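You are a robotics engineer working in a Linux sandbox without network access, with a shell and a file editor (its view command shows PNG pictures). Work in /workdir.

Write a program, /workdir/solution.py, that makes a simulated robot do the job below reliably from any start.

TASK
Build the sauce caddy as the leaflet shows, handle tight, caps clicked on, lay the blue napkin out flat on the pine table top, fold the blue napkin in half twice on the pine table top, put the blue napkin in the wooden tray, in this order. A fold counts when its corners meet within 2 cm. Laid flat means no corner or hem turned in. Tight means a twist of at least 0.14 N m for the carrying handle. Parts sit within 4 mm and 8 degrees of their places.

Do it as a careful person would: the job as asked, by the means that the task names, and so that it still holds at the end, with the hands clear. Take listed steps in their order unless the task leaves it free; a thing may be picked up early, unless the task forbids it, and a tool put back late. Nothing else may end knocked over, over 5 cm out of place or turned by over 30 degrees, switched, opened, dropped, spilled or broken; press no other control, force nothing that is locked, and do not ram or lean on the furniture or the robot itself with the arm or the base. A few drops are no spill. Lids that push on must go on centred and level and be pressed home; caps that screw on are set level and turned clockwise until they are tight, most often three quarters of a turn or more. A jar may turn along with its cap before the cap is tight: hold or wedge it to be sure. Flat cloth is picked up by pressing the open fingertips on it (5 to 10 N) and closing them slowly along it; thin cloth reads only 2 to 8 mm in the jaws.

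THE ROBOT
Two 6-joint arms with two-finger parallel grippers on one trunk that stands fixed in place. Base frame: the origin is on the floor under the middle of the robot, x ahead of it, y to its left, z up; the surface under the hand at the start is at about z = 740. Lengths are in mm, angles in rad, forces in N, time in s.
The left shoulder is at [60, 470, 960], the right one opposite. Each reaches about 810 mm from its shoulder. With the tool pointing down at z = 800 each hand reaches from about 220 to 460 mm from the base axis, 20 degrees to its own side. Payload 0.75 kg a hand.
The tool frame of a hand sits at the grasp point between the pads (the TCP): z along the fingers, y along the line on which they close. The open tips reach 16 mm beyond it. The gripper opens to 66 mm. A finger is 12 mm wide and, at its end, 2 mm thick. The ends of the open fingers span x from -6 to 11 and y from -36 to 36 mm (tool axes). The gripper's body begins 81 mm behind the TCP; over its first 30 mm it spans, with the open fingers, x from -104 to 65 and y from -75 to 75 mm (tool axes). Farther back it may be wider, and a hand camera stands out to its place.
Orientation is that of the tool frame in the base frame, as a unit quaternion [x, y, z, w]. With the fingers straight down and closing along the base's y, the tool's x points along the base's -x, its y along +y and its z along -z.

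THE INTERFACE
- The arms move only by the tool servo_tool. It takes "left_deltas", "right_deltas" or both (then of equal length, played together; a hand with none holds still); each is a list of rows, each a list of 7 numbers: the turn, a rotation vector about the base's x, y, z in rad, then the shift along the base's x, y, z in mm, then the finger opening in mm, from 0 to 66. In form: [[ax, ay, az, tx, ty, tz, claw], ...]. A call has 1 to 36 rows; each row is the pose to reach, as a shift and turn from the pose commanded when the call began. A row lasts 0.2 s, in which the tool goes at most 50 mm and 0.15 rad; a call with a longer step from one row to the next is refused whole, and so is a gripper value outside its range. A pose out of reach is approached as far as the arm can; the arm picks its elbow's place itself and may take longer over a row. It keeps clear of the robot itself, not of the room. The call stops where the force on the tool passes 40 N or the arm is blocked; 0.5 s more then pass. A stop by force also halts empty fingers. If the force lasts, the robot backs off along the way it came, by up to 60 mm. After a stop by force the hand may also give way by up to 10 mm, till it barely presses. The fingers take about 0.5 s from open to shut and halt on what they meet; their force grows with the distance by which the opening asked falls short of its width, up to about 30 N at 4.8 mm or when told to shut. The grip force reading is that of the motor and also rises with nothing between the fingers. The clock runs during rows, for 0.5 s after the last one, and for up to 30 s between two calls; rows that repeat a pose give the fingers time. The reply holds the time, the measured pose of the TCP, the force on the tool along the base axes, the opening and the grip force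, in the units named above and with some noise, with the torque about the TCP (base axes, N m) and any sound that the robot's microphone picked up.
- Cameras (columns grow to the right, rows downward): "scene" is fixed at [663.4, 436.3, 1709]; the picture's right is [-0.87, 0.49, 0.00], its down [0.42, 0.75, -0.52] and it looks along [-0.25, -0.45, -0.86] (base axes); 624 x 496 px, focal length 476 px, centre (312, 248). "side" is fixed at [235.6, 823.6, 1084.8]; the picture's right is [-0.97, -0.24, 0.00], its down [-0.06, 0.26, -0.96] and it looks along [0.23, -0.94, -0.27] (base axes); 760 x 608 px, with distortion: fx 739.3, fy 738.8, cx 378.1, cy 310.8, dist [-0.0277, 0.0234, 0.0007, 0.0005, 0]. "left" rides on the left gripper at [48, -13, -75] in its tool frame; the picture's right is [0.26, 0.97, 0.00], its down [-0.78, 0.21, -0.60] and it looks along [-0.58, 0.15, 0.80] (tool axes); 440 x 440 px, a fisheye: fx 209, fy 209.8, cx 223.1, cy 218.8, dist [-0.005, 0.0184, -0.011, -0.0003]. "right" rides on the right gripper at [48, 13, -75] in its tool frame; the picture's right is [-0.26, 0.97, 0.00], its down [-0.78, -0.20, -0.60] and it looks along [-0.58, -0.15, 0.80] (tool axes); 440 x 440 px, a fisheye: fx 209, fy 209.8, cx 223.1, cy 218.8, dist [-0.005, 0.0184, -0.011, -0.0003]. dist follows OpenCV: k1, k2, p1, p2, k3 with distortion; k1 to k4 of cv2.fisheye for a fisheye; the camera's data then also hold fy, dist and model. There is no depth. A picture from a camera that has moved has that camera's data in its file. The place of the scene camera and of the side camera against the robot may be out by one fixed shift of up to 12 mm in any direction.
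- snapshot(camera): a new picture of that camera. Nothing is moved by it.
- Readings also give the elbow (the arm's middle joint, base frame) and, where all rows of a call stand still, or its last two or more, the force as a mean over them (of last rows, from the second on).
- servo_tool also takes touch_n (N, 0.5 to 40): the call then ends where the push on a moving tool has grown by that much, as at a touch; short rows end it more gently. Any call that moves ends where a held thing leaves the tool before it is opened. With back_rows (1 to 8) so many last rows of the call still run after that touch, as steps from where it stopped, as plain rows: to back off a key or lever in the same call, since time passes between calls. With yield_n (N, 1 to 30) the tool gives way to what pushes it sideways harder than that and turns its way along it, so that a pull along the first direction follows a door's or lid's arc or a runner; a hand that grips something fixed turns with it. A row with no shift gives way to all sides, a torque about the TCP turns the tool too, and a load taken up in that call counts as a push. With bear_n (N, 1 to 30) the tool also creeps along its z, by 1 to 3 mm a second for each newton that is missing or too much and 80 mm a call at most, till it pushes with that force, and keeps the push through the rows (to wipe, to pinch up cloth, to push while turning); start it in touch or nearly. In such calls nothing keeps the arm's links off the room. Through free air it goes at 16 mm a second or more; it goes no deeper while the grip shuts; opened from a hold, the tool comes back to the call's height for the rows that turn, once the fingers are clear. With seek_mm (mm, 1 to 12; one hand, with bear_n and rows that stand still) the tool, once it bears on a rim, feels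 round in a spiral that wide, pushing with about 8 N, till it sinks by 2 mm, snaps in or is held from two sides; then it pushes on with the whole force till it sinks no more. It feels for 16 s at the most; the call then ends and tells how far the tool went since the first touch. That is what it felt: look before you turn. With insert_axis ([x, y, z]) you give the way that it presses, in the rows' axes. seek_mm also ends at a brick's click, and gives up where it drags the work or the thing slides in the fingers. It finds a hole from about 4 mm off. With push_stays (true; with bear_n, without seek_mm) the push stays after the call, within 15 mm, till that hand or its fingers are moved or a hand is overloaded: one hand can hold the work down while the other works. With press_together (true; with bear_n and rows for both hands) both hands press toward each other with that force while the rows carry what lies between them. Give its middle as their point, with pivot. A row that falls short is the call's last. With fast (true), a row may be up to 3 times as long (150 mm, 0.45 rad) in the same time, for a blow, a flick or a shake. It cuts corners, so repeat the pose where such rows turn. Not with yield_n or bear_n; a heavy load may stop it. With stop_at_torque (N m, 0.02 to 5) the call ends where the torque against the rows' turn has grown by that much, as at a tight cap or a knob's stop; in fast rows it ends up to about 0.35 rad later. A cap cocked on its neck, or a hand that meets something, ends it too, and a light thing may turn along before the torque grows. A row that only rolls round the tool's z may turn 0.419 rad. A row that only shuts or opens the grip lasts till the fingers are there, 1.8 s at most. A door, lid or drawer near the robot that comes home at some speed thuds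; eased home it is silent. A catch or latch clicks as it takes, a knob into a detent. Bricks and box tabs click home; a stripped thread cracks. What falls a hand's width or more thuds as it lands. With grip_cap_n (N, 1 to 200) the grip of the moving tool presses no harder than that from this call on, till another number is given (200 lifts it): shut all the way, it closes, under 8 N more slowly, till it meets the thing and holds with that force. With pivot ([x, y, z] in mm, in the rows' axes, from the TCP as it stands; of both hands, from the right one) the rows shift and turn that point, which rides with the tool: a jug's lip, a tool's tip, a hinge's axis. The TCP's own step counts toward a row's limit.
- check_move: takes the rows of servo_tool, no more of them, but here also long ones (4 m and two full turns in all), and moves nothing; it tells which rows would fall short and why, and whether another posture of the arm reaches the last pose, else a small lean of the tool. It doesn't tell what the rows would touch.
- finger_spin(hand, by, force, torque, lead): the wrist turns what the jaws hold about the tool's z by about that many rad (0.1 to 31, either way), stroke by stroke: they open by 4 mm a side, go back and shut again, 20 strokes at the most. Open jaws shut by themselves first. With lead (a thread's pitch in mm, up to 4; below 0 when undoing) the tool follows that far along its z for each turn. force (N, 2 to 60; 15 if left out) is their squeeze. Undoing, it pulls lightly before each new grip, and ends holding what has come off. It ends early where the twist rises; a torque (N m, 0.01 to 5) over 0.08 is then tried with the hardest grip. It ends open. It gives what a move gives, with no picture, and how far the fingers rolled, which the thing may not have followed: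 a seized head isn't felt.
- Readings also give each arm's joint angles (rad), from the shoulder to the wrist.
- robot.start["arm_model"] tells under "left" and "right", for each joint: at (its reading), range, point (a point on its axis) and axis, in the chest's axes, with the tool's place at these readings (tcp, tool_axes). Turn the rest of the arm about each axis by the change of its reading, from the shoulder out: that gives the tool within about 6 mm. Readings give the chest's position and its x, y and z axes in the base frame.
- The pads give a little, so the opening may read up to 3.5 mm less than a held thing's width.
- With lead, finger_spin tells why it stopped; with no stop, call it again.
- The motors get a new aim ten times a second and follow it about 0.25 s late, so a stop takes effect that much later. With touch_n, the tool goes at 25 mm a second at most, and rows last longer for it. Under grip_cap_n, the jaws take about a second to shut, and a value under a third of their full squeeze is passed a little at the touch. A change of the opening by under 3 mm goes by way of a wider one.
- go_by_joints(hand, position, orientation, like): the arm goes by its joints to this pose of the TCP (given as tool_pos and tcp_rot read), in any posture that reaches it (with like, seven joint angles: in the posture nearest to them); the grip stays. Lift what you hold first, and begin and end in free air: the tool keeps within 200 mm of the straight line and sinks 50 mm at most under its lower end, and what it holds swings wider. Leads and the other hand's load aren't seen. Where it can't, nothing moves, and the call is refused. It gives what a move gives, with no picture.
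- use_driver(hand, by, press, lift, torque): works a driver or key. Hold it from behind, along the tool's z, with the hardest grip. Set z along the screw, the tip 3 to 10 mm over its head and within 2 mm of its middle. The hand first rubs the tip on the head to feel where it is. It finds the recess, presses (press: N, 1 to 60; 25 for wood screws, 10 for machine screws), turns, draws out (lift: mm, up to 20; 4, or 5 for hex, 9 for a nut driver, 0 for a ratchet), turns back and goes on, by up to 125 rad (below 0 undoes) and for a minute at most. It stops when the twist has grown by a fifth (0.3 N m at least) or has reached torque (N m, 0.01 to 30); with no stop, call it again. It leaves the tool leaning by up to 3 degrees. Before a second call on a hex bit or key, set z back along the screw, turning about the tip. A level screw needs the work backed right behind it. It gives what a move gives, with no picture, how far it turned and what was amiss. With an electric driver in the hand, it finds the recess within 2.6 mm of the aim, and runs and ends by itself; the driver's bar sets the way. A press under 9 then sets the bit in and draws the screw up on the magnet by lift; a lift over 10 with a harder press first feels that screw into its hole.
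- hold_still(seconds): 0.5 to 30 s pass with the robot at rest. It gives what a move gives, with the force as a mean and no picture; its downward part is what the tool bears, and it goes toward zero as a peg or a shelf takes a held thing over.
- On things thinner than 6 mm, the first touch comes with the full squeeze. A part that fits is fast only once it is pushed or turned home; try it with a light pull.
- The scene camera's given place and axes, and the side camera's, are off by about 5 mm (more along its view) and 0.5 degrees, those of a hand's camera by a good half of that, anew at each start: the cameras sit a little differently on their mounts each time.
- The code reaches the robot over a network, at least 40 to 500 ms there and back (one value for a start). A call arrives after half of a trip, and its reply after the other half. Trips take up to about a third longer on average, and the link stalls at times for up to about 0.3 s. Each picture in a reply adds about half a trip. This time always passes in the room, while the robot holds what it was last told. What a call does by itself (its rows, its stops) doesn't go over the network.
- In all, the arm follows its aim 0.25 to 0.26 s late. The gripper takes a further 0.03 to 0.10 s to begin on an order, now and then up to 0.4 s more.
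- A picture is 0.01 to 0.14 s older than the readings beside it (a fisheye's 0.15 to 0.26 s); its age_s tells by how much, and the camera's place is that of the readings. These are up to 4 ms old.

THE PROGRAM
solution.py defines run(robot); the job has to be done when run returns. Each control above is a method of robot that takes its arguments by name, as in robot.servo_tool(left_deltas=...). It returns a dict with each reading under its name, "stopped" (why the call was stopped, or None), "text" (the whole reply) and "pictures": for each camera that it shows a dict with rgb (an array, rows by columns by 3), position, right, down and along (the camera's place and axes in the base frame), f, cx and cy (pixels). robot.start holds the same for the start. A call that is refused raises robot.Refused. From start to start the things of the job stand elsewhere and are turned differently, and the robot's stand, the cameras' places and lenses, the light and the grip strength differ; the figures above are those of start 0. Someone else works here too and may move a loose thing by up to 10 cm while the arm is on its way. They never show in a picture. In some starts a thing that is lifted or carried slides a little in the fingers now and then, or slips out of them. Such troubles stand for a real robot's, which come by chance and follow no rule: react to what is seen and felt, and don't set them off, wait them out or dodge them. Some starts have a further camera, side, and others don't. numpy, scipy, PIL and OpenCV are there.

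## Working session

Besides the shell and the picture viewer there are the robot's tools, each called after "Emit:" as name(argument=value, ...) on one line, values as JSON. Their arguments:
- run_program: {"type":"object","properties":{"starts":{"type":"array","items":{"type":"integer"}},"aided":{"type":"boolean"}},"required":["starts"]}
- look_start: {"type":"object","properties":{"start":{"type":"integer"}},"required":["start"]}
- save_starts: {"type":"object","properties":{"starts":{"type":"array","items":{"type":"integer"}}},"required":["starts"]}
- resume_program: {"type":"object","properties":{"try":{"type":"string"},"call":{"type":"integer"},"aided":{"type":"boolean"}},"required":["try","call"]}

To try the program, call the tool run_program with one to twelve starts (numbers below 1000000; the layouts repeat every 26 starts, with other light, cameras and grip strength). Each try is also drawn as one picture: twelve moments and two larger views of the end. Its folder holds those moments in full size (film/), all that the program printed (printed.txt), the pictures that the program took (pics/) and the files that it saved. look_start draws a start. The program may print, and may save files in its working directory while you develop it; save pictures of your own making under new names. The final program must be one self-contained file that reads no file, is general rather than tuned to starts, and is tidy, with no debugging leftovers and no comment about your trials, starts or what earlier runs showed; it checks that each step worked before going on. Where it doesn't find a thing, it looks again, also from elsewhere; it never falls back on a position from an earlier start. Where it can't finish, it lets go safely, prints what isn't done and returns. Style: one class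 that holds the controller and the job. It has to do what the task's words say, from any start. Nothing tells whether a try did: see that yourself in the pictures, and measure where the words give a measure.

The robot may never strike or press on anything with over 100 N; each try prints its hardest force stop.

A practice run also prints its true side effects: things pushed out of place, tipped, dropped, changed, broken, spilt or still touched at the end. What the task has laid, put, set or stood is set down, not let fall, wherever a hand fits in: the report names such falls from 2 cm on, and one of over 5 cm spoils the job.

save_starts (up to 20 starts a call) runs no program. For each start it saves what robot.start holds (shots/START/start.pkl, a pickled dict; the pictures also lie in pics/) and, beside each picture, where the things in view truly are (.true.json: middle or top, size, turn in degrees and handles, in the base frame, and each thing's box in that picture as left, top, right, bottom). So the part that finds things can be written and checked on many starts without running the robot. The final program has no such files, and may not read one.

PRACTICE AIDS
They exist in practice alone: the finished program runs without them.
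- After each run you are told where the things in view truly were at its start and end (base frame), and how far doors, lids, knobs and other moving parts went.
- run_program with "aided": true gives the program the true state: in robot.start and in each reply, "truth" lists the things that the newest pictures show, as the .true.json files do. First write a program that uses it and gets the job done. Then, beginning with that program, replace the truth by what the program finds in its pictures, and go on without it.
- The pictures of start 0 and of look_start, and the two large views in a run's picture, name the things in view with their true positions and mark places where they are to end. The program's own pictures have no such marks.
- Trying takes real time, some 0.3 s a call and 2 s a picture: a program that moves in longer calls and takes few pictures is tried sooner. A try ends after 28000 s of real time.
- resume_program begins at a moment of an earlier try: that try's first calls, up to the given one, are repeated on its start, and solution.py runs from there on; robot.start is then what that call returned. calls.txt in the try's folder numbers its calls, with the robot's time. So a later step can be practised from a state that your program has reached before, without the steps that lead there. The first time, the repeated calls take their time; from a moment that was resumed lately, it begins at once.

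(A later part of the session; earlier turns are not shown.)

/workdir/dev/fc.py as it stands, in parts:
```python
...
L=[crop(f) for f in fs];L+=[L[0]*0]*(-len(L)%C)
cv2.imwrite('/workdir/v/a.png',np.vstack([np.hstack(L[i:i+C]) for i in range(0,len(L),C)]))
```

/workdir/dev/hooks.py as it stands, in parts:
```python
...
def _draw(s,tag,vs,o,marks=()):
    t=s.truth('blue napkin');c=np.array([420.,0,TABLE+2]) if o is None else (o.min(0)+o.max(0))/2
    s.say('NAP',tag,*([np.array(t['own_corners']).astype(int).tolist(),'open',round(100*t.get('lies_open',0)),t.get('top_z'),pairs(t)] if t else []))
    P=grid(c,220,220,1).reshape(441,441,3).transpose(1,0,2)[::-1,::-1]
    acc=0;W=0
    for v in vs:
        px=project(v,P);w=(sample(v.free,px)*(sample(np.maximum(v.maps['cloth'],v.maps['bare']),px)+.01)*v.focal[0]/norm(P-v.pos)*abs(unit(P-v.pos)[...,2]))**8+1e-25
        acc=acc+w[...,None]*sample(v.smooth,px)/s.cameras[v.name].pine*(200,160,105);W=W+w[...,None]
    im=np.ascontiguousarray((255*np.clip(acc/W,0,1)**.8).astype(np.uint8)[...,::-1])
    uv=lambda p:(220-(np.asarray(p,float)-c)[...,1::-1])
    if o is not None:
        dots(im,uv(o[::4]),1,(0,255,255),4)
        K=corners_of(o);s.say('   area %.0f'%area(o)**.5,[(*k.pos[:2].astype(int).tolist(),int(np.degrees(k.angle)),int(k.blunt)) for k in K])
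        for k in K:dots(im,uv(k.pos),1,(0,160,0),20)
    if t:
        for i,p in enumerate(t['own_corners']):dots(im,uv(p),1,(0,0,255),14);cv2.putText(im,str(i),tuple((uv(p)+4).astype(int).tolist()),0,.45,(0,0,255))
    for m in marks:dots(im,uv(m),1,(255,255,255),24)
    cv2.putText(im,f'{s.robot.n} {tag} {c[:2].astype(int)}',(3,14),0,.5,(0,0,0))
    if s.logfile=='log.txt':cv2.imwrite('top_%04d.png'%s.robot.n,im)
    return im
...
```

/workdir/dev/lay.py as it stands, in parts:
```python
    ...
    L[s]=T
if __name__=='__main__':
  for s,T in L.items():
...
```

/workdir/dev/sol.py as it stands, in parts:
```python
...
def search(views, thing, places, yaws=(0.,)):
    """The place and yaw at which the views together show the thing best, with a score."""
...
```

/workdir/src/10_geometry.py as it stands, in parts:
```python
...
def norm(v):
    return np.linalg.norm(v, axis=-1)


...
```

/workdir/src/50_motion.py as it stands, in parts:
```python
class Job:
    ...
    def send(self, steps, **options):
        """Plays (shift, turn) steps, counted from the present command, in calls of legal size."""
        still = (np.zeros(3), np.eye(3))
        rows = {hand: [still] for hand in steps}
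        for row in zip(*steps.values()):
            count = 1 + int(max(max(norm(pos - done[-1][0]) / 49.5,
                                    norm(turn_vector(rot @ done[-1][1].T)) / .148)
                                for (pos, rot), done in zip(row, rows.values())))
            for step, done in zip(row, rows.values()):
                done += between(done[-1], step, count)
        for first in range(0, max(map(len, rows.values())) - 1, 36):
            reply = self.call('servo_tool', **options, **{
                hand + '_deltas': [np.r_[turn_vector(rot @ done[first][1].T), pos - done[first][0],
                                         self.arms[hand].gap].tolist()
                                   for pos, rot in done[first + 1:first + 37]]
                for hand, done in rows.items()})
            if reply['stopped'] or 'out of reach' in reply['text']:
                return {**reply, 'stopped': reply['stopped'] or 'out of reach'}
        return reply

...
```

Emit:
run_program(starts=[1,4,8,11,12,14,16,17,19,21,22,24], aided=true)

```text
start 1: the program ran to its end; ended at 1406 s after 574 calls; force stops 0; side effects: none; picture: runs/051_start1/film.png
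truly, at the start (base frame, mm): sauce caddy middle [386.0, 11.0, 760.0], turned -73.0 degrees; red squeeze bottle middle [558.0, -99.0, 787.0], turned 172.0 degrees; yellow squeeze bottle middle [595.0, 194.0, 787.0], turned -64.0 degrees; green squeeze bottle middle [623.0, -55.0, 787.0], turned -3.0 degrees; salt shaker middle [706.0, -372.0, 778.0], turned 85.0 degrees; carrying handle middle [342.0, -283.0, 811.0], turned -174.0 degrees; red nozzle cap middle [577.0, 118.0, 756.0], turned -17.0 degrees; yellow nozzle cap middle [445.0, 231.0, 756.0], turned 87.0 degrees; green nozzle cap middle [301.0, -149.0, 756.0], turned 174.0 degrees; blue napkin middle [463.0, -177.0, 760.0], its own corners [[438.0, -135.0, 741.0], [445.0, -256.0, 741.0], [529.0, -243.0, 742.0], [494.0, -64.0, 743.0]], 27% lying open; pine table top top [590.0, -200.0, 740.0], turned 90.0 degrees; tray top [406.0, -464.0, 745.0], turned -87.0 degrees; wooden tray middle [406.0, -464.0, 751.0], turned -87.0 degrees
truly, at the end (base frame, mm): sauce caddy middle [381.0, 356.0, 760.0], turned -73.0 degrees; red squeeze bottle middle [404.0, 401.0, 795.0], turned 86.0 degrees; yellow squeeze bottle middle [424.0, 332.0, 795.0], turned 92.0 degrees; green squeeze bottle middle [335.0, 379.0, 795.0], turned 47.0 degrees; salt shaker middle [358.0, 311.0, 786.0], turned -145.0 degrees; carrying handle middle [381.0, 356.0, 839.0], turned 53.0 degrees; red nozzle cap middle [404.0, 401.0, 848.0], turned -100.0 degrees; yellow nozzle cap middle [424.0, 332.0, 848.0], turned 114.0 degrees; green nozzle cap middle [335.0, 379.0, 848.0], turned -165.0 degrees; blue napkin middle [400.0, -429.0, 752.0], its own corners [[330.0, -370.0, 747.0], [331.0, -370.0, 746.0], [331.0, -383.0, 752.0], [329.0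, -379.0, 746.0]], 22% lying open; pine table top top [590.0, -200.0, 740.0], turned 90.0 degrees; tray top [408.0, -471.0, 745.0], turned -87.0 degrees; wooden tray middle [408.0, -471.0, 751.0], turned -87.0 degrees
All done.

start 4: the program ran to its end; ended at 2284 s after 937 calls; force stops 0; side effects: none; picture: runs/051_start4/film.png
truly, at the start (base frame, mm): sauce caddy middle [366.0, 435.0, 760.0], turned -13.0 degrees; red squeeze bottle middle [309.0, 68.0, 787.0], turned -29.0 degrees; yellow squeeze bottle middle [285.0, 157.0, 787.0], turned 95.0 degrees; green squeeze bottle middle [340.0, 234.0, 787.0], turned -80.0 degrees; salt shaker middle [681.0, -361.0, 778.0], turned -99.0 degrees; carrying handle middle [546.0, -118.0, 811.0], turned -105.0 degrees; red nozzle cap middle [730.0, 300.0, 756.0], turned 151.0 degrees; yellow nozzle cap middle [389.0, 86.0, 756.0], turned -90.0 degrees; green nozzle cap middle [592.0, 240.0, 756.0], turned 161.0 degrees; blue napkin middle [427.0, -75.0, 757.0], its own corners [[415.0, -29.0, 741.0], [399.0, -149.0, 740.0], [437.0, -146.0, 741.0], [475.0, 57.0, 741.0]], 31% lying open; pine table top top [540.0, -50.0, 740.0], turned 90.0 degrees; tray top [435.0, -369.0, 745.0], turned -105.0 degrees
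truly, at the end (base frame, mm): sauce caddy middle [358.0, 433.0, 760.0], turned -12.0 degrees; red squeeze bottle middle [329.0, 475.0, 795.0], turned -30.0 degrees; yellow squeeze bottle middle [399.0, 460.0, 795.0], turned 11.0 degrees; green squeeze bottle middle [314.0, 405.0, 795.0], turned -9.0 degrees; salt shaker middle [385.0, 390.0, 786.0], turned 60.0 degrees; carrying handle middle [358.0, 433.0, 839.0], turned -25.0 degrees; red nozzle cap middle [329.0, 475.0, 848.0], turned 92.0 degrees; yellow nozzle cap middle [399.0, 460.0, 848.0], turned -180.0 degrees; green nozzle cap middle [314.0, 405.0, 848.0], turned -158.0 degrees; blue napkin middle [367.0, 24.0, 746.0], its own corners [[283.0, -119.0, 754.0], [251.0, 142.0, 744.0], [492.0, 161.0, 746.0], [496.0, -117.0, 741.0]], 74% lying open; pine table top top [540.0, -50.0, 740.0], turned 90.0 degrees; tray top [435.0, -369.0, 745.0], turned -105.0 degrees; wooden tray middle [435.0, -369.0, 751.0], turned -105.0 degrees
Trouble: the napkin would not lie flat.
Not done: lay the napkin flat; fold it in half; fold it in half again; put it in the tray

start 8: the program ran to its end; ended at 1583 s after 672 calls; force stops 1, the hardest at 40 N; side effects: none; picture: runs/051_start8/film.png
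truly, at the start (base frame, mm): sauce caddy middle [387.0, 189.0, 760.0], turned 14.0 degrees; red squeeze bottle middle [521.0, 262.0, 787.0], turned -5.0 degrees; yellow squeeze bottle middle [565.0, 385.0, 787.0], turned -21.0 degrees; green squeeze bottle middle [473.0, 333.0, 787.0], turned -176.0 degrees; salt shaker middle [587.0, -340.0, 778.0], turned 22.0 degrees; carrying handle middle [523.0, -261.0, 811.0], turned -173.0 degrees; red nozzle cap middle [544.0, 456.0, 756.0], turned 23.0 degrees; yellow nozzle cap middle [427.0, 426.0, 756.0], turned -20.0 degrees; green nozzle cap middle [573.0, -16.0, 756.0], turned -116.0 degrees; blue napkin middle [447.0, -52.0, 761.0], its own corners [[450.0, -18.0, 741.0], [419.0, -131.0, 742.0], [411.0, -1.0, 741.0], [507.0, 41.0, 740.0]], 19% lying open; pine table top top [590.0, 0.0, 740.0], turned 90.0 degrees; tray top [377.0, -354.0, 745.0], turned -91.0 degrees; wooden tray middle [377.0, -354.0, 751.0], turned -91.0 degrees
truly, at the end (base frame, mm): sauce caddy middle [385.0, 555.0, 760.0], turned 14.0 degrees; red squeeze bottle middle [340.0, 581.0, 795.0], turned -8.0 degrees; yellow squeeze bottle middle [409.0, 600.0, 795.0], turned -126.0 degrees; green squeeze bottle middle [357.0, 511.0, 795.0], turned -90.0 degrees; salt shaker middle [429.0, 530.0, 786.0], turned -93.0 degrees; carrying handle middle [385.0, 555.0, 839.0], turned -123.0 degrees; red nozzle cap middle [340.0, 581.0, 848.0], turned -5.0 degrees; yellow nozzle cap middle [409.0, 600.0, 848.0], turned 159.0 degrees; green nozzle cap middle [357.0, 511.0, 848.0], turned -8.0 degrees; blue napkin middle [364.0, 30.0, 749.0], its own corners [[334.0, 80.0, 741.0], [291.0, -103.0, 754.0], [417.0, -50.0, 741.0], [426.0, 113.0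, 741.0]], 45% lying open; pine table top top [590.0, 0.0, 740.0], turned 90.0 degrees; tray top [377.0, -354.0, 745.0], turned -91.0 degrees; wooden tray middle [377.0, -354.0, 751.0], turned -91.0 degrees
Trouble: the napkin would not lie flat.
Not done: lay the napkin flat; fold it in half; fold it in half again; put it in the tray

start 11: the program ran to its end; ended at 1857 s after 670 calls; force stops 0; side effects: none; picture: runs/051_start11/film.png
truly, at the start (base frame, mm): sauce caddy middle [378.0, 71.0, 760.0], turned 1.0 degrees; red squeeze bottle middle [545.0, 250.0, 787.0], turned 95.0 degrees; yellow squeeze bottle middle [494.0, 365.0, 787.0], turned 167.0 degrees; green squeeze bottle middle [521.0, 52.0, 787.0], turned -62.0 degrees; salt shaker middle [605.0, -282.0, 778.0], turned -14.0 degrees; carrying handle middle [645.0, -218.0, 811.0], turned 158.0 degrees; red nozzle cap middle [589.0, 31.0, 756.0], turned 16.0 degrees; yellow nozzle cap middle [573.0, 339.0, 756.0], turned 34.0 degrees; green nozzle cap middle [424.0, 310.0, 756.0], turned -134.0 degrees; blue napkin middle [507.0, -166.0, 760.0], its own corners [[476.0, -136.0, 746.0], [478.0, -247.0, 743.0], [489.0, -150.0, 796.0], [500.0, -72.0, 741.0]], 21% lying open; pine table top top [590.0, -100.0, 740.0], turned 90.0 degrees; tray top [378.0, -429.0, 745.0], turned -90.0 degrees; wooden tray middle [378.0, -429.0, 751.0], turned -90.0 degrees
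truly, at the end (base frame, mm): sauce caddy middle [382.0, 457.0, 760.0], turned -1.0 degrees; red squeeze bottle middle [345.0, 492.0, 795.0], turned 78.0 degrees; yellow squeeze bottle middle [417.0, 493.0, 795.0], turned 49.0 degrees; green squeeze bottle middle [345.0, 422.0, 795.0], turned 32.0 degrees; salt shaker middle [416.0, 420.0, 786.0], turned 179.0 degrees; carrying handle middle [382.0, 457.0, 839.0], turned -169.0 degrees; red nozzle cap middle [345.0, 492.0, 848.0], turned -1.0 degrees; yellow nozzle cap middle [417.0, 493.0, 848.0], turned -84.0 degrees; green nozzle cap middle [345.0, 422.0, 848.0], turned -43.0 degrees; blue napkin middle [314.0, 15.0, 752.0], its own corners [[296.0, 154.0, 741.0], [284.0, 87.0, 742.0], [349.0, -91.0, 755.0], [366.0, -89.0, 742.0]], 26% lying open; pine table top top [590.0, -100.0, 740.0], turned 90.0 degrees; tray top [378.0, -429.0, 745.0], turned -90.0 degrees; wooden tray middle [378.0, -429.0, 751.0], turned -90.0 degrees
Trouble: the napkin would not lie flat.
Not done: lay the napkin flat; fold it in half; fold it in half again; put it in the tray

start 12: the program ran to its end; ended at 1691 s after 727 calls; force stops 0; side effects: none; picture: runs/051_start12/film.png
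truly, at the start (base frame, mm): sauce caddy middle [385.0, 264.0, 760.0], turned 43.0 degrees; red squeeze bottle middle [612.0, 162.0, 787.0], turned 177.0 degrees; yellow squeeze bottle middle [553.0, 280.0, 787.0], turned -71.0 degrees; green squeeze bottle middle [577.0, 383.0, 787.0], turned -167.0 degrees; salt shaker middle [680.0, -348.0, 778.0], turned -66.0 degrees; carrying handle middle [568.0, -151.0, 811.0], turned 57.0 degrees; red nozzle cap middle [363.0, -67.0, 756.0], turned -46.0 degrees; yellow nozzle cap middle [518.0, 54.0, 756.0], turned -111.0 degrees; green nozzle cap middle [568.0, -37.0, 756.0], turned 127.0 degrees; blue napkin middle [478.0, -90.0, 759.0], its own corners [[439.0, -83.0, 745.0], [450.0, -179.0, 742.0], [446.0, -17.0, 769.0], [460.0, -2.0, 741.0]], 19% lying open; pine table top top [590.0, -100.0, 740.0], turned 90.0 degrees; tray top [399.0, -343.0, 745.0], turned -6.0 degrees; wooden tray middle [399.0, -343.0, 751.0], turned -6.0 degrees; leaflet middle [770.0, -80.0, 873.0], turned -91.0 degrees
truly, at the end (base frame, mm): sauce caddy middle [391.0, 448.0, 760.0], turned 44.0 degrees; red squeeze bottle middle [340.0, 450.0, 795.0], turned -142.0 degrees; yellow squeeze bottle middle [390.0, 499.0, 795.0], turned -134.0 degrees; green squeeze bottle middle [391.0, 397.0, 795.0], turned -80.0 degrees; salt shaker middle [442.0, 448.0, 786.0], turned -165.0 degrees; carrying handle middle [391.0, 448.0, 839.0], turned 109.0 degrees; red nozzle cap middle [340.0, 450.0, 848.0], turned 24.0 degrees; yellow nozzle cap middle [390.0, 499.0, 848.0], turned -138.0 degrees; green nozzle cap middle [391.0, 397.0, 848.0], turned -97.0 degrees; blue napkin middle [466.0, 10.0, 745.0], its own corners [[518.0, -140.0, 741.0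], [508.0, 134.0, 754.0], [379.0, 168.0, 755.0], [369.0, -79.0, 741.0]], 64% lying open; pine table top top [590.0, -100.0, 740.0], turned 90.0 degrees; tray top [399.0, -343.0, 745.0], turned -6.0 degrees; wooden tray middle [399.0, -343.0, 751.0], turned -6.0 degrees
Trouble: the napkin would not lie flat.
Not done: lay the napkin flat; fold it in half; fold it in half again; put it in the tray

start 14: the program ran to its end; ended at 1822 s after 703 calls; force stops 0; side effects: none; picture: runs/051_start14/film.png
truly, at the start (base frame, mm): sauce caddy middle [391.0, 381.0, 760.0], turned 90.0 degrees; red squeeze bottle middle [310.0, 147.0, 787.0], turned 15.0 degrees; yellow squeeze bottle middle [574.0, 395.0, 787.0], turned -29.0 degrees; green squeeze bottle middle [592.0, 273.0, 787.0], turned 32.0 degrees; salt shaker middle [577.0, -10.0, 778.0], turned 149.0 degrees; carrying handle middle [319.0, -113.0, 811.0], turned 15.0 degrees; red nozzle cap middle [653.0, 418.0, 756.0], turned 121.0 degrees; yellow nozzle cap middle [528.0, 206.0, 756.0], turned -79.0 degrees; green nozzle cap middle [529.0, 97.0, 756.0], turned 78.0 degrees; blue napkin middle [485.0, -38.0, 758.0], its own corners [[450.0, -38.0, 752.0], [460.0, -127.0, 742.0], [442.0, 30.0, 770.0], [485.0, 47.0, 740.0]], 19% lying open; pine table top top [590.0, 0.0, 740.0], turned 90.0 degrees; tray top [474.0, -403.0, 745.0], turned -86.0 degrees
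truly, at the end (base frame, mm): sauce caddy middle [391.0, 478.0, 760.0], turned 88.0 degrees; red squeeze bottle middle [353.0, 443.0, 795.0], turned 109.0 degrees; yellow squeeze bottle middle [355.0, 514.0, 795.0], turned -55.0 degrees; green squeeze bottle middle [424.0, 442.0, 795.0], turned -177.0 degrees; salt shaker middle [427.0, 514.0, 786.0], turned 48.0 degrees; carrying handle middle [391.0, 478.0, 839.0], turned 80.0 degrees; red nozzle cap middle [353.0, 443.0, 848.0], turned 167.0 degrees; yellow nozzle cap middle [355.0, 514.0, 848.0], turned -85.0 degrees; green nozzle cap middle [424.0, 442.0, 848.0], turned -83.0 degrees; blue napkin middle [359.0, -41.0, 752.0], its own corners [[386.0, 125.0, 752.0], [377.0, 1.0, 778.0], [411.0, -136.0, 769.0], [346.0, -41.0, 741.0]], 33% lying open; pine table top top [590.0, 0.0, 740.0], turned 90.0 degrees; tray top [474.0, -403.0, 745.0], turned -86.0 degrees; wooden tray middle [474.0, -403.0, 751.0], turned -86.0 degrees
Trouble: the napkin would not lie flat.
Not done: lay the napkin flat; fold it in half; fold it in half again; put it in the tray

start 16: the program ran to its end; ended at 1858 s after 746 calls; force stops 1, the hardest at 40 N; side effects: none; picture: runs/051_start16/film.png
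truly, at the start (base frame, mm): sauce caddy middle [363.0, 178.0, 760.0], turned -6.0 degrees; red squeeze bottle middle [610.0, 235.0, 787.0], turned -6.0 degrees; yellow squeeze bottle middle [580.0, 150.0, 787.0], turned 103.0 degrees; green squeeze bottle middle [587.0, 63.0, 787.0], turned 111.0 degrees; salt shaker middle [685.0, -239.0, 778.0], turned 22.0 degrees; carrying handle middle [588.0, -113.0, 811.0], turned 143.0 degrees; red nozzle cap middle [523.0, 303.0, 756.0], turned 91.0 degrees; yellow nozzle cap middle [390.0, 41.0, 756.0], turned 170.0 degrees; green nozzle cap middle [410.0, -54.0, 756.0], turned 94.0 degrees; blue napkin middle [473.0, -130.0, 762.0], its own corners [[444.0, -110.0, 749.0], [445.0, -211.0, 743.0], [453.0, -119.0, 787.0], [476.0, -27.0, 741.0]], 20% lying open; pine table top top [590.0, -100.0, 740.0], turned 90.0 degrees; tray top [456.0, -428.0, 745.0], turned -122.0 degrees
truly, at the end (base frame, mm): sauce caddy middle [391.0, 449.0, 760.0], turned -5.0 degrees; red squeeze bottle middle [358.0, 488.0, 795.0], turned -28.0 degrees; yellow squeeze bottle middle [429.0, 482.0, 795.0], turned 1.0 degrees; green squeeze bottle middle [352.0, 416.0, 795.0], turned -163.0 degrees; salt shaker middle [423.0, 409.0, 786.0], turned 177.0 degrees; carrying handle middle [391.0, 449.0, 839.0], turned -174.0 degrees; red nozzle cap middle [358.0, 488.0, 848.0], turned 65.0 degrees; yellow nozzle cap middle [429.0, 482.0, 848.0], turned 91.0 degrees; green nozzle cap middle [352.0, 416.0, 848.0], turned -179.0 degrees; blue napkin middle [438.0, 21.0, 747.0], its own corners [[362.0, 135.0, 741.0], [299.0, -83.0, 763.0], [555.0, -133.0, 747.0], [522.0, 98.0, 741.0]], 72% lying open; pine table top top [590.0, -100.0, 740.0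], turned 90.0 degrees; tray top [456.0, -428.0, 745.0], turned -122.0 degrees; wooden tray middle [456.0, -428.0, 751.0], turned -122.0 degrees
Trouble: the napkin would not lie flat.
Not done: lay the napkin flat; fold it in half; fold it in half again; put it in the tray

start 17: the program ran to its end; ended at 1863 s after 689 calls; force stops 0; side effects: none; picture: runs/051_start17/film.png
truly, at the start (base frame, mm): sauce caddy middle [441.0, 328.0, 760.0], turned -90.0 degrees; red squeeze bottle middle [591.0, 390.0, 787.0], turned 53.0 degrees; yellow squeeze bottle middle [397.0, 54.0, 787.0], turned 6.0 degrees; green squeeze bottle middle [538.0, 40.0, 787.0], turned -92.0 degrees; salt shaker middle [475.0, -187.0, 778.0], turned -69.0 degrees; carrying handle middle [572.0, -95.0, 811.0], turned 30.0 degrees; red nozzle cap middle [462.0, 111.0, 756.0], turned 157.0 degrees; yellow nozzle cap middle [560.0, 100.0, 756.0], turned 163.0 degrees; green nozzle cap middle [617.0, 69.0, 756.0], turned 116.0 degrees; blue napkin middle [466.0, -13.0, 764.0], its own corners [[432.0, 18.0, 741.0], [469.0, -99.0, 743.0], [468.0, -44.0, 780.0], [473.0, 97.0, 741.0]], 20% lying open; pine table top top [590.0, -50.0, 740.0], turned 90.0 degrees; tray top [548.0, -403.0, 745.0], turned 157.0 degrees; wooden tray middle [548.0, -403.0, 751.0], turned 157.0 degrees
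truly, at the end (base frame, mm): sauce caddy middle [390.0, 480.0, 760.0], turned -88.0 degrees; red squeeze bottle middle [424.0, 516.0, 795.0], turned -68.0 degrees; yellow squeeze bottle middle [428.0, 445.0, 795.0], turned -173.0 degrees; green squeeze bottle middle [353.0, 514.0, 795.0], turned -100.0 degrees; salt shaker middle [355.0, 443.0, 786.0], turned -7.0 degrees; carrying handle middle [390.0, 480.0, 839.0], turned 88.0 degrees; red nozzle cap middle [424.0, 516.0, 848.0], turned 100.0 degrees; yellow nozzle cap middle [428.0, 445.0, 848.0], turned -31.0 degrees; green nozzle cap middle [353.0, 514.0, 848.0], turned 84.0 degrees; blue napkin middle [443.0, -17.0, 747.0], its own corners [[531.0, -73.0, 749.0], [561.0, 116.0, 757.0], [382.0, 111.0, 741.0], [366.0, -115.0, 752.0]], 61% lying open; pine table top top [590.0, -50.0, 740.0], turned 90.0 degrees; tray top [548.0, -403.0, 745.0], turned 157.0 degrees
Trouble: the napkin would not lie flat.
Not done: lay the napkin flat; fold it in half; fold it in half again; put it in the tray

start 19: the program ran to its end; ended at 1818 s after 687 calls; force stops 1, the hardest at 40 N; side effects: none; picture: runs/051_start19/film.png
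truly, at the start (base frame, mm): sauce caddy middle [386.0, 328.0, 760.0], turned -64.0 degrees; red squeeze bottle middle [336.0, -7.0, 787.0], turned 41.0 degrees; yellow squeeze bottle middle [586.0, 157.0, 787.0], turned 135.0 degrees; green squeeze bottle middle [597.0, 318.0, 787.0], turned -34.0 degrees; salt shaker middle [469.0, -132.0, 778.0], turned 126.0 degrees; carrying handle middle [388.0, -152.0, 811.0], turned 141.0 degrees; red nozzle cap middle [565.0, 459.0, 756.0], turned -59.0 degrees; yellow nozzle cap middle [406.0, 58.0, 756.0], turned -43.0 degrees; green nozzle cap middle [647.0, 389.0, 756.0], turned 81.0 degrees; blue napkin middle [482.0, 42.0, 764.0], its own corners [[476.0, 72.0, 741.0], [425.0, -60.0, 743.0], [431.0, 63.0, 766.0], [548.0, 130.0, 741.0]], 23% lying open; pine table top top [590.0, 0.0, 740.0], turned 90.0 degrees; tray top [409.0, -306.0, 745.0], turned -89.0 degrees; leaflet middle [790.0, 184.0, 873.0], turned -91.0 degrees; wooden tray middle [409.0, -306.0, 751.0], turned -89.0 degrees
truly, at the end (base frame, mm): sauce caddy middle [390.0, 478.0, 760.0], turned -63.0 degrees; red squeeze bottle middle [404.0, 527.0, 795.0], turned -10.0 degrees; yellow squeeze bottle middle [437.0, 463.0, 795.0], turned -42.0 degrees; green squeeze bottle middle [340.0, 494.0, 795.0], turned -31.0 degrees; salt shaker middle [374.0, 429.0, 786.0], turned -95.0 degrees; carrying handle middle [390.0, 478.0, 839.0], turned -166.0 degrees; red nozzle cap middle [404.0, 527.0, 848.0], turned 176.0 degrees; yellow nozzle cap middle [437.0, 463.0, 848.0], turned 129.0 degrees; blue napkin middle [336.0, 6.0, 749.0], its own corners [[416.0, 44.0, 741.0], [317.0, -154.0, 741.0], [441.0, -52.0, 741.0], [320.0, 129.0, 741.0]], 37%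 lying open; pine table top top [590.0, 0.0, 740.0], turned 90.0 degrees; tray top [409.0, -306.0, 745.0], turned -89.0 degrees; wooden tray middle [409.0, -306.0, 751.0], turned -89.0 degrees
Trouble: the napkin would not lie flat.
Not done: lay the napkin flat; fold it in half; fold it in half again; put it in the tray

start 21: the program ran to its end; ended at 1940 s after 764 calls; force stops 0; side effects: none; picture: runs/051_start21/film.png
truly, at the start (base frame, mm): sauce caddy middle [356.0, 178.0, 760.0], turned 96.0 degrees; red squeeze bottle middle [483.0, 232.0, 787.0], turned 59.0 degrees; yellow squeeze bottle middle [425.0, 345.0, 787.0], turned 21.0 degrees; green squeeze bottle middle [591.0, 224.0, 787.0], turned 6.0 degrees; salt shaker middle [616.0, -339.0, 778.0], turned 141.0 degrees; carrying handle middle [478.0, -255.0, 811.0], turned 2.0 degrees; red nozzle cap middle [550.0, 70.0, 756.0], turned -59.0 degrees; yellow nozzle cap middle [627.0, 327.0, 756.0], turned 100.0 degrees; green nozzle cap middle [386.0, -1.0, 756.0], turned -176.0 degrees; blue napkin middle [478.0, -1.0, 760.0], its own corners [[436.0, 13.0, 741.0], [462.0, -84.0, 743.0], [498.0, 87.0, 762.0], [475.0, 89.0, 741.0]], 21% lying open; pine table top top [590.0, -50.0, 740.0], turned 90.0 degrees; tray top [387.0, -413.0, 745.0], turned -91.0 degrees
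truly, at the end (base frame, mm): sauce caddy middle [391.0, 496.0, 760.0], turned 94.0 degrees; red squeeze bottle middle [356.0, 458.0, 795.0], turned 132.0 degrees; yellow squeeze bottle middle [352.0, 528.0, 795.0], turned 6.0 degrees; green squeeze bottle middle [428.0, 462.0, 795.0], turned 166.0 degrees; salt shaker middle [425.0, 535.0, 786.0], turned 163.0 degrees; carrying handle middle [391.0, 496.0, 839.0], turned 49.0 degrees; red nozzle cap middle [356.0, 458.0, 848.0], turned -7.0 degrees; yellow nozzle cap middle [352.0, 528.0, 848.0], turned 80.0 degrees; green nozzle cap middle [428.0, 462.0, 848.0], turned -18.0 degrees; blue napkin middle [434.0, 4.0, 749.0], its own corners [[375.0, -92.0, 749.0], [374.0, 59.0, 741.0], [563.0, 130.0, 743.0], [536.0, -130.0, 751.0]], 60% lying open; pine table top top [590.0, -50.0, 740.0], turned 90.0 degrees; tray top [387.0, -413.0, 745.0], turned -91.0 degrees; wooden tray middle [387.0, -413.0, 751.0], turned -91.0 degrees
Trouble: the napkin would not lie flat.
Not done: lay the napkin flat; fold it in half; fold it in half again; put it in the tray

start 22: the program ran to its end; ended at 1582 s after 659 calls; force stops 4, the hardest at 40 N; side effects: none; picture: runs/051_start22/film.png
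truly, at the start (base frame, mm): sauce caddy middle [391.0, 423.0, 760.0], turned 109.0 degrees; red squeeze bottle middle [415.0, 252.0, 787.0], turned 63.0 degrees; yellow squeeze bottle middle [537.0, 415.0, 787.0], turned -168.0 degrees; green squeeze bottle middle [296.0, 5.0, 787.0], turned -92.0 degrees; salt shaker middle [610.0, -117.0, 778.0], turned -40.0 degrees; carrying handle middle [404.0, -93.0, 811.0], turned 87.0 degrees; red nozzle cap middle [492.0, 155.0, 756.0], turned 91.0 degrees; yellow nozzle cap middle [533.0, 287.0, 756.0], turned -5.0 degrees; green nozzle cap middle [573.0, 153.0, 756.0], turned 45.0 degrees; blue napkin middle [480.0, 43.0, 761.0], its own corners [[447.0, 80.0, 742.0], [466.0, -34.0, 741.0], [482.0, 132.0, 777.0], [459.0, 147.0, 744.0]], 19% lying open; pine table top top [590.0, 0.0, 740.0], turned 90.0 degrees; tray top [601.0, -428.0, 745.0], turned -164.0 degrees
truly, at the end (base frame, mm): sauce caddy middle [389.0, 423.0, 760.0], turned 105.0 degrees; red squeeze bottle middle [363.0, 380.0, 795.0], turned 151.0 degrees; yellow squeeze bottle middle [345.0, 448.0, 795.0], turned 179.0 degrees; green squeeze bottle middle [432.0, 398.0, 795.0], turned 110.0 degrees; salt shaker middle [413.0, 467.0, 786.0], turned -34.0 degrees; carrying handle middle [389.0, 423.0, 839.0], turned 28.0 degrees; red nozzle cap middle [363.0, 380.0, 848.0], turned -132.0 degrees; yellow nozzle cap middle [345.0, 448.0, 848.0], turned -5.0 degrees; green nozzle cap middle [432.0, 398.0, 848.0], turned -174.0 degrees; blue napkin middle [393.0, 83.0, 752.0], its own corners [[401.0, 45.0, 741.0], [362.0, 233.0, 741.0], [396.0, 63.0, 741.0], [452.0, -54.0, 749.0]], 42% lying open; pine table top top [590.0, 0.0, 740.0], turned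 90.0 degrees; tray top [601.0, -428.0, 745.0], turned -164.0 degrees
Trouble: the napkin would not lie flat.
Not done: lay the napkin flat; fold it in half; fold it in half again; put it in the tray

start 24: the program ran to its end; ended at 2293 s after 879 calls; force stops 0; side effects: none; picture: runs/051_start24/film.png
truly, at the start (base frame, mm): sauce caddy middle [392.0, 395.0, 760.0], turned -31.0 degrees; red squeeze bottle middle [626.0, 147.0, 787.0], turned 48.0 degrees; yellow squeeze bottle middle [540.0, 263.0, 787.0], turned 89.0 degrees; green squeeze bottle middle [656.0, 239.0, 787.0], turned 21.0 degrees; salt shaker middle [415.0, -129.0, 778.0], turned -159.0 degrees; carrying handle middle [637.0, -158.0, 811.0], turned 129.0 degrees; red nozzle cap middle [398.0, 120.0, 756.0], turned 4.0 degrees; yellow nozzle cap middle [602.0, 381.0, 756.0], turned 102.0 degrees; green nozzle cap middle [469.0, 132.0, 756.0], turned -63.0 degrees; blue napkin middle [417.0, -35.0, 760.0], its own corners [[389.0, 0.0, 741.0], [385.0, -121.0, 742.0], [540.0, 6.0, 741.0], [391.0, 57.0, 741.0]], 25% lying open; pine table top top [590.0, 0.0, 740.0], turned 90.0 degrees; tray top [514.0, -374.0, 745.0], turned -80.0 degrees
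truly, at the end (base frame, mm): sauce caddy middle [390.0, 479.0, 760.0], turned -30.0 degrees; red squeeze bottle middle [376.0, 528.0, 795.0], turned -3.0 degrees; yellow squeeze bottle middle [438.0, 493.0, 795.0], turned -49.0 degrees; green squeeze bottle middle [342.0, 467.0, 795.0], turned 72.0 degrees; salt shaker middle [402.0, 431.0, 786.0], turned 13.0 degrees; carrying handle middle [390.0, 479.0, 839.0], turned -154.0 degrees; red nozzle cap middle [376.0, 528.0, 848.0], turned -15.0 degrees; yellow nozzle cap middle [438.0, 493.0, 848.0], turned -51.0 degrees; green nozzle cap middle [342.0, 467.0, 848.0], turned -25.0 degrees; blue napkin middle [396.0, 103.0, 751.0], its own corners [[419.0, -46.0, 745.0], [380.0, 85.0, 745.0], [376.0, 287.0, 742.0], [381.0, 67.0, 741.0]], 42% lying open; pine table top top [590.0, 0.0, 740.0], turned 90.0 degrees; tray top [515.0, -375.0, 745.0], turned -80.0 degrees; wooden tray middle [515.0, -375.0, 751.0], turned -80.0 degrees
Trouble: the napkin would not lie flat.
Not done: lay the napkin flat; fold it in half; fold it in half again; put it in the tray
```

```bash
cd /workdir/dev; cat > st.py <<'E'
"""st.py run: one line per start with the flatten attempts"""
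import sys,glob,re
for d in sorted(glob.glob(f'/workdir/runs/{int(sys.argv[1]):03d}_start*'),key=lambda d:int(d.split('start')[1])):
    s=open(d+'/log.txt').read();s=s[s.find('BUILT') if 'BUILT' in s else 0:];o=[]
    for l in s.split('\n'):
        if m:=re.search(r'NAP (\w+).* open (\d+) \S+ (.*)',l):o.append(m[2])
        elif '= pinch False' in l:o.append('p!(%s,%s)'%tuple(round(float(x)) for x in l.split()[-2:]))
        elif '> trail' in l:o.append('T')
        elif '= trail False' in l or '= spread False' in l or '= fold False' in l:o.append('!')
        elif m:=re.search(r'> spread \((-?)',l):o.append('S'+(m[1] or '+'))
        elif 'stroked' in l:o.append('~')
        elif m:=re.search(r'STEP (\w+)',l):o.append('['+m[1]+']')
        elif 'out of reach' in l:o.append('r')
        elif 'passed its limit' in l:o.append('F')
        elif 'blocked' in l:o.append('B')
    print(d.split('start')[1]+':',' '.join(o))
E
python3 st.py 51
```

```text
1: 28 T 39 S- 90 ~ ~ 95 [fold_across] r r ~ ~ 48 [fold_along] ~ ~ ~ 26 [draw_into_tray] ~ 22
4: 31 T 42 T 49 S+ 60 T 43 S+ 55 S- 62 S+ 89 ~ ~ 93 [fold_across] ~ ~ 48 [fold_along] ~ ~ ~ 27 [draw_into_tray] ~ 25 25 25 T 20 T 19 T 17 T 19 T 20 T 23 T 21 T 25 S- 33 S+ 49 S+ 58 p!(0,2) 58 p!(0,2) 57 S+ 58 T 25 S+ 52 S- 63 S+
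8: 19 T 19 19 T 31 S- 32 T 26 S- 32 T 33 S- 45 S+ 62 T 22 T 29 29 S+ 30 T 41 S- 59 S+ 52 T 33 S+ 47 F p!(0,4) 47 S+
11: 21 T 29 S+ 31 T 37 S- 46 S+ 61 S- r 62 T 37 S- r 58 S+ r 66 S- 66 T 21 T 24 24 S- 23 T 27 S- 37 S+ 53 S- r ! 26 S+
12: 19 T 33 S+ 51 S+ r 39 T 32 S+ 44 T 32 S+ 49 S- 69 S+ r r 61 T 27 S+ 53 T 31 S- 55 S+ r 71 S- 71 S+ r 77 ~ ~ 86 p!(0,3) 82 ~ ~ 90 S- r
14: 19 T 27 27 S+ 29 S- 43 S+ 75 ~ ~ 88 S+ r 68 T 30 S- 44 T 33 S+ 50 S- 59 S+ r 63 S- 67 S+ r 77 ~ ~ 85 S- r 64 T 29 S- 40 S+ 36 T
16: 20 T 29 S- 52 S+ 68 S- 84 ~ ~ 92 ~ ~ 94 S+ 81 ~ ~ 87 S+ 55 T 27 S+ 42 S- 55 S- r ! 23 S- 44 T 29 T 30 30 F S+ 34 T 32 32 S+ 36 T 30 30 S-
17: 20 T 31 S- 47 S+ ! 72 S+ 64 T 34 S+ 52 S- 68 p!(2,0) 68 S- 55 T 37 S+ 48 S- 61 S+ r 61 T 47 S+ 59 S- 69 S+ r 72 S- r
19: 23 T 26 26 T 25 25 T 24 24 S- 56 S- 57 T 41 T 38 S- ! T 32 32 T 28 S- 48 S+ 67 S- r ! 26 F S- 45 S+ 66 S- r ! 24 S+ 24 T 27 S+
21: 21 T 27 27 S- 39 S+ 80 ~ ~ 89 S+ 96 ~ ~ 97 ~ ~ 96 S- 70 S+ 79 S+ 67 T 38 S- 70 S+ 65 T 30 S+ 50 S- 61 S+ 66 S+ r ! T B ! 17 T 20 20 T 28 S-
22: 21 T 44 S- 63 S+ 63 T 32 S+ 65 T 36 S+ 37 T 28 S- F 41 S+ 63 F S+ r r 57 T 38 F S+ 45 S- 63 S+ 61 T 36 F S+ 37 T
24: 25 T 33 S- 48 S+ 84 ~ ~ 96 [fold_across] ~ ~ 49 [fold_along] ~ ~ ~ 27 [draw_into_tray] ~ 24 24 24 T 14 14 T 16 T 16 T 15 T ! 24 24 S+ 48 S- 75 S+ 56 T 39 S- 48 S+ 58 S- r ! 24 S- 45 T 34 S+ 43 S- r 69 S+ 65 T
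```

```bash
cd /workdir/dev; cat > sq.py <<'E'
"""sq.py run start size cols [from to]: top views with the pinch spots that followed"""
import sys,glob,re,cv2,numpy as np
def load(run,start):
    d=f'/workdir/runs/{int(run):03d}_start{start}/';L=open(d+'log.txt').read().split('\n');out=[]
    for l in L:
        if m:=re.match(r'(\d+) t\d+ NAP \w+ (\[\[.*?\]\]) open (\d+)',l):out.append(dict(n=int(m[1]),C=np.array(eval(m[2])),open=int(m[3]),pair=None,act='',f=d+'top_%04d.png'%int(m[1])))
        elif out and (m:=re.search(r'PAIR \S+ (\[\[.*?\]\])',l)):out[-1]['pair']=np.array(eval(m[1]))
        elif out and (m:=re.search(r'> spread \((-?)',l)):out[-1]['act']='S'+(m[1] or '+')
        elif out and '> trail' in l and not out[-1]['act']:out[-1]['act']='T'
        elif out and (m:=re.search(r'area \d+ (\[.*\])',l)):out[-1]['K']=np.array(eval(m[1]))
        elif out and (m:=re.search(r'taut.*span (\d+)',l)):out[-1]['act']+=' '+m[1]
    return out
def tile(o,S):
    im=cv2.imread(o['f']);g=((im[...,1]==160)&(im[...,0]==0)&(im[...,2]==0)).astype(np.uint8)
    n,_,_,c=cv2.connectedComponentsWithStats(g)
    if o['pair'] is not None and o['act'][:1]=='S' and n>1:
        K=-o['K'][:,1::-1];D=(c[1:,None]-K).reshape(-1,2);off=D[(np.linalg.norm(D[:,None]-D,axis=2)<4).sum(1).argmax()]
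        for p in o['pair']:cv2.circle(im,tuple((off-p[::-1]).astype(int).tolist()),12,(255,255,255),2)
    for p in []:pass
    cv2.putText(im,f"{o['open']}% {o['act']}",(3,432),0,.9,(255,255,255),2)
    return cv2.resize(im,(S,S),interpolation=cv2.INTER_AREA)
if __name__=='__main__':
    a=sys.argv;S,C=int(a[3]),int(a[4]);O=load(a[1],a[2])
    if len(a)>5:O=O[int(a[5]):int(a[6])]
    L=[tile(o,S) for o in O];L+=[L[0]*0]*(-len(L)%C)
    cv2.imwrite('/workdir/v/a.png',np.vstack([np.hstack(L[i:i+C]) for i in range(0,len(L),C)]))
E
python3 sq.py 51 17 290 6
```

```text
(no output)
```

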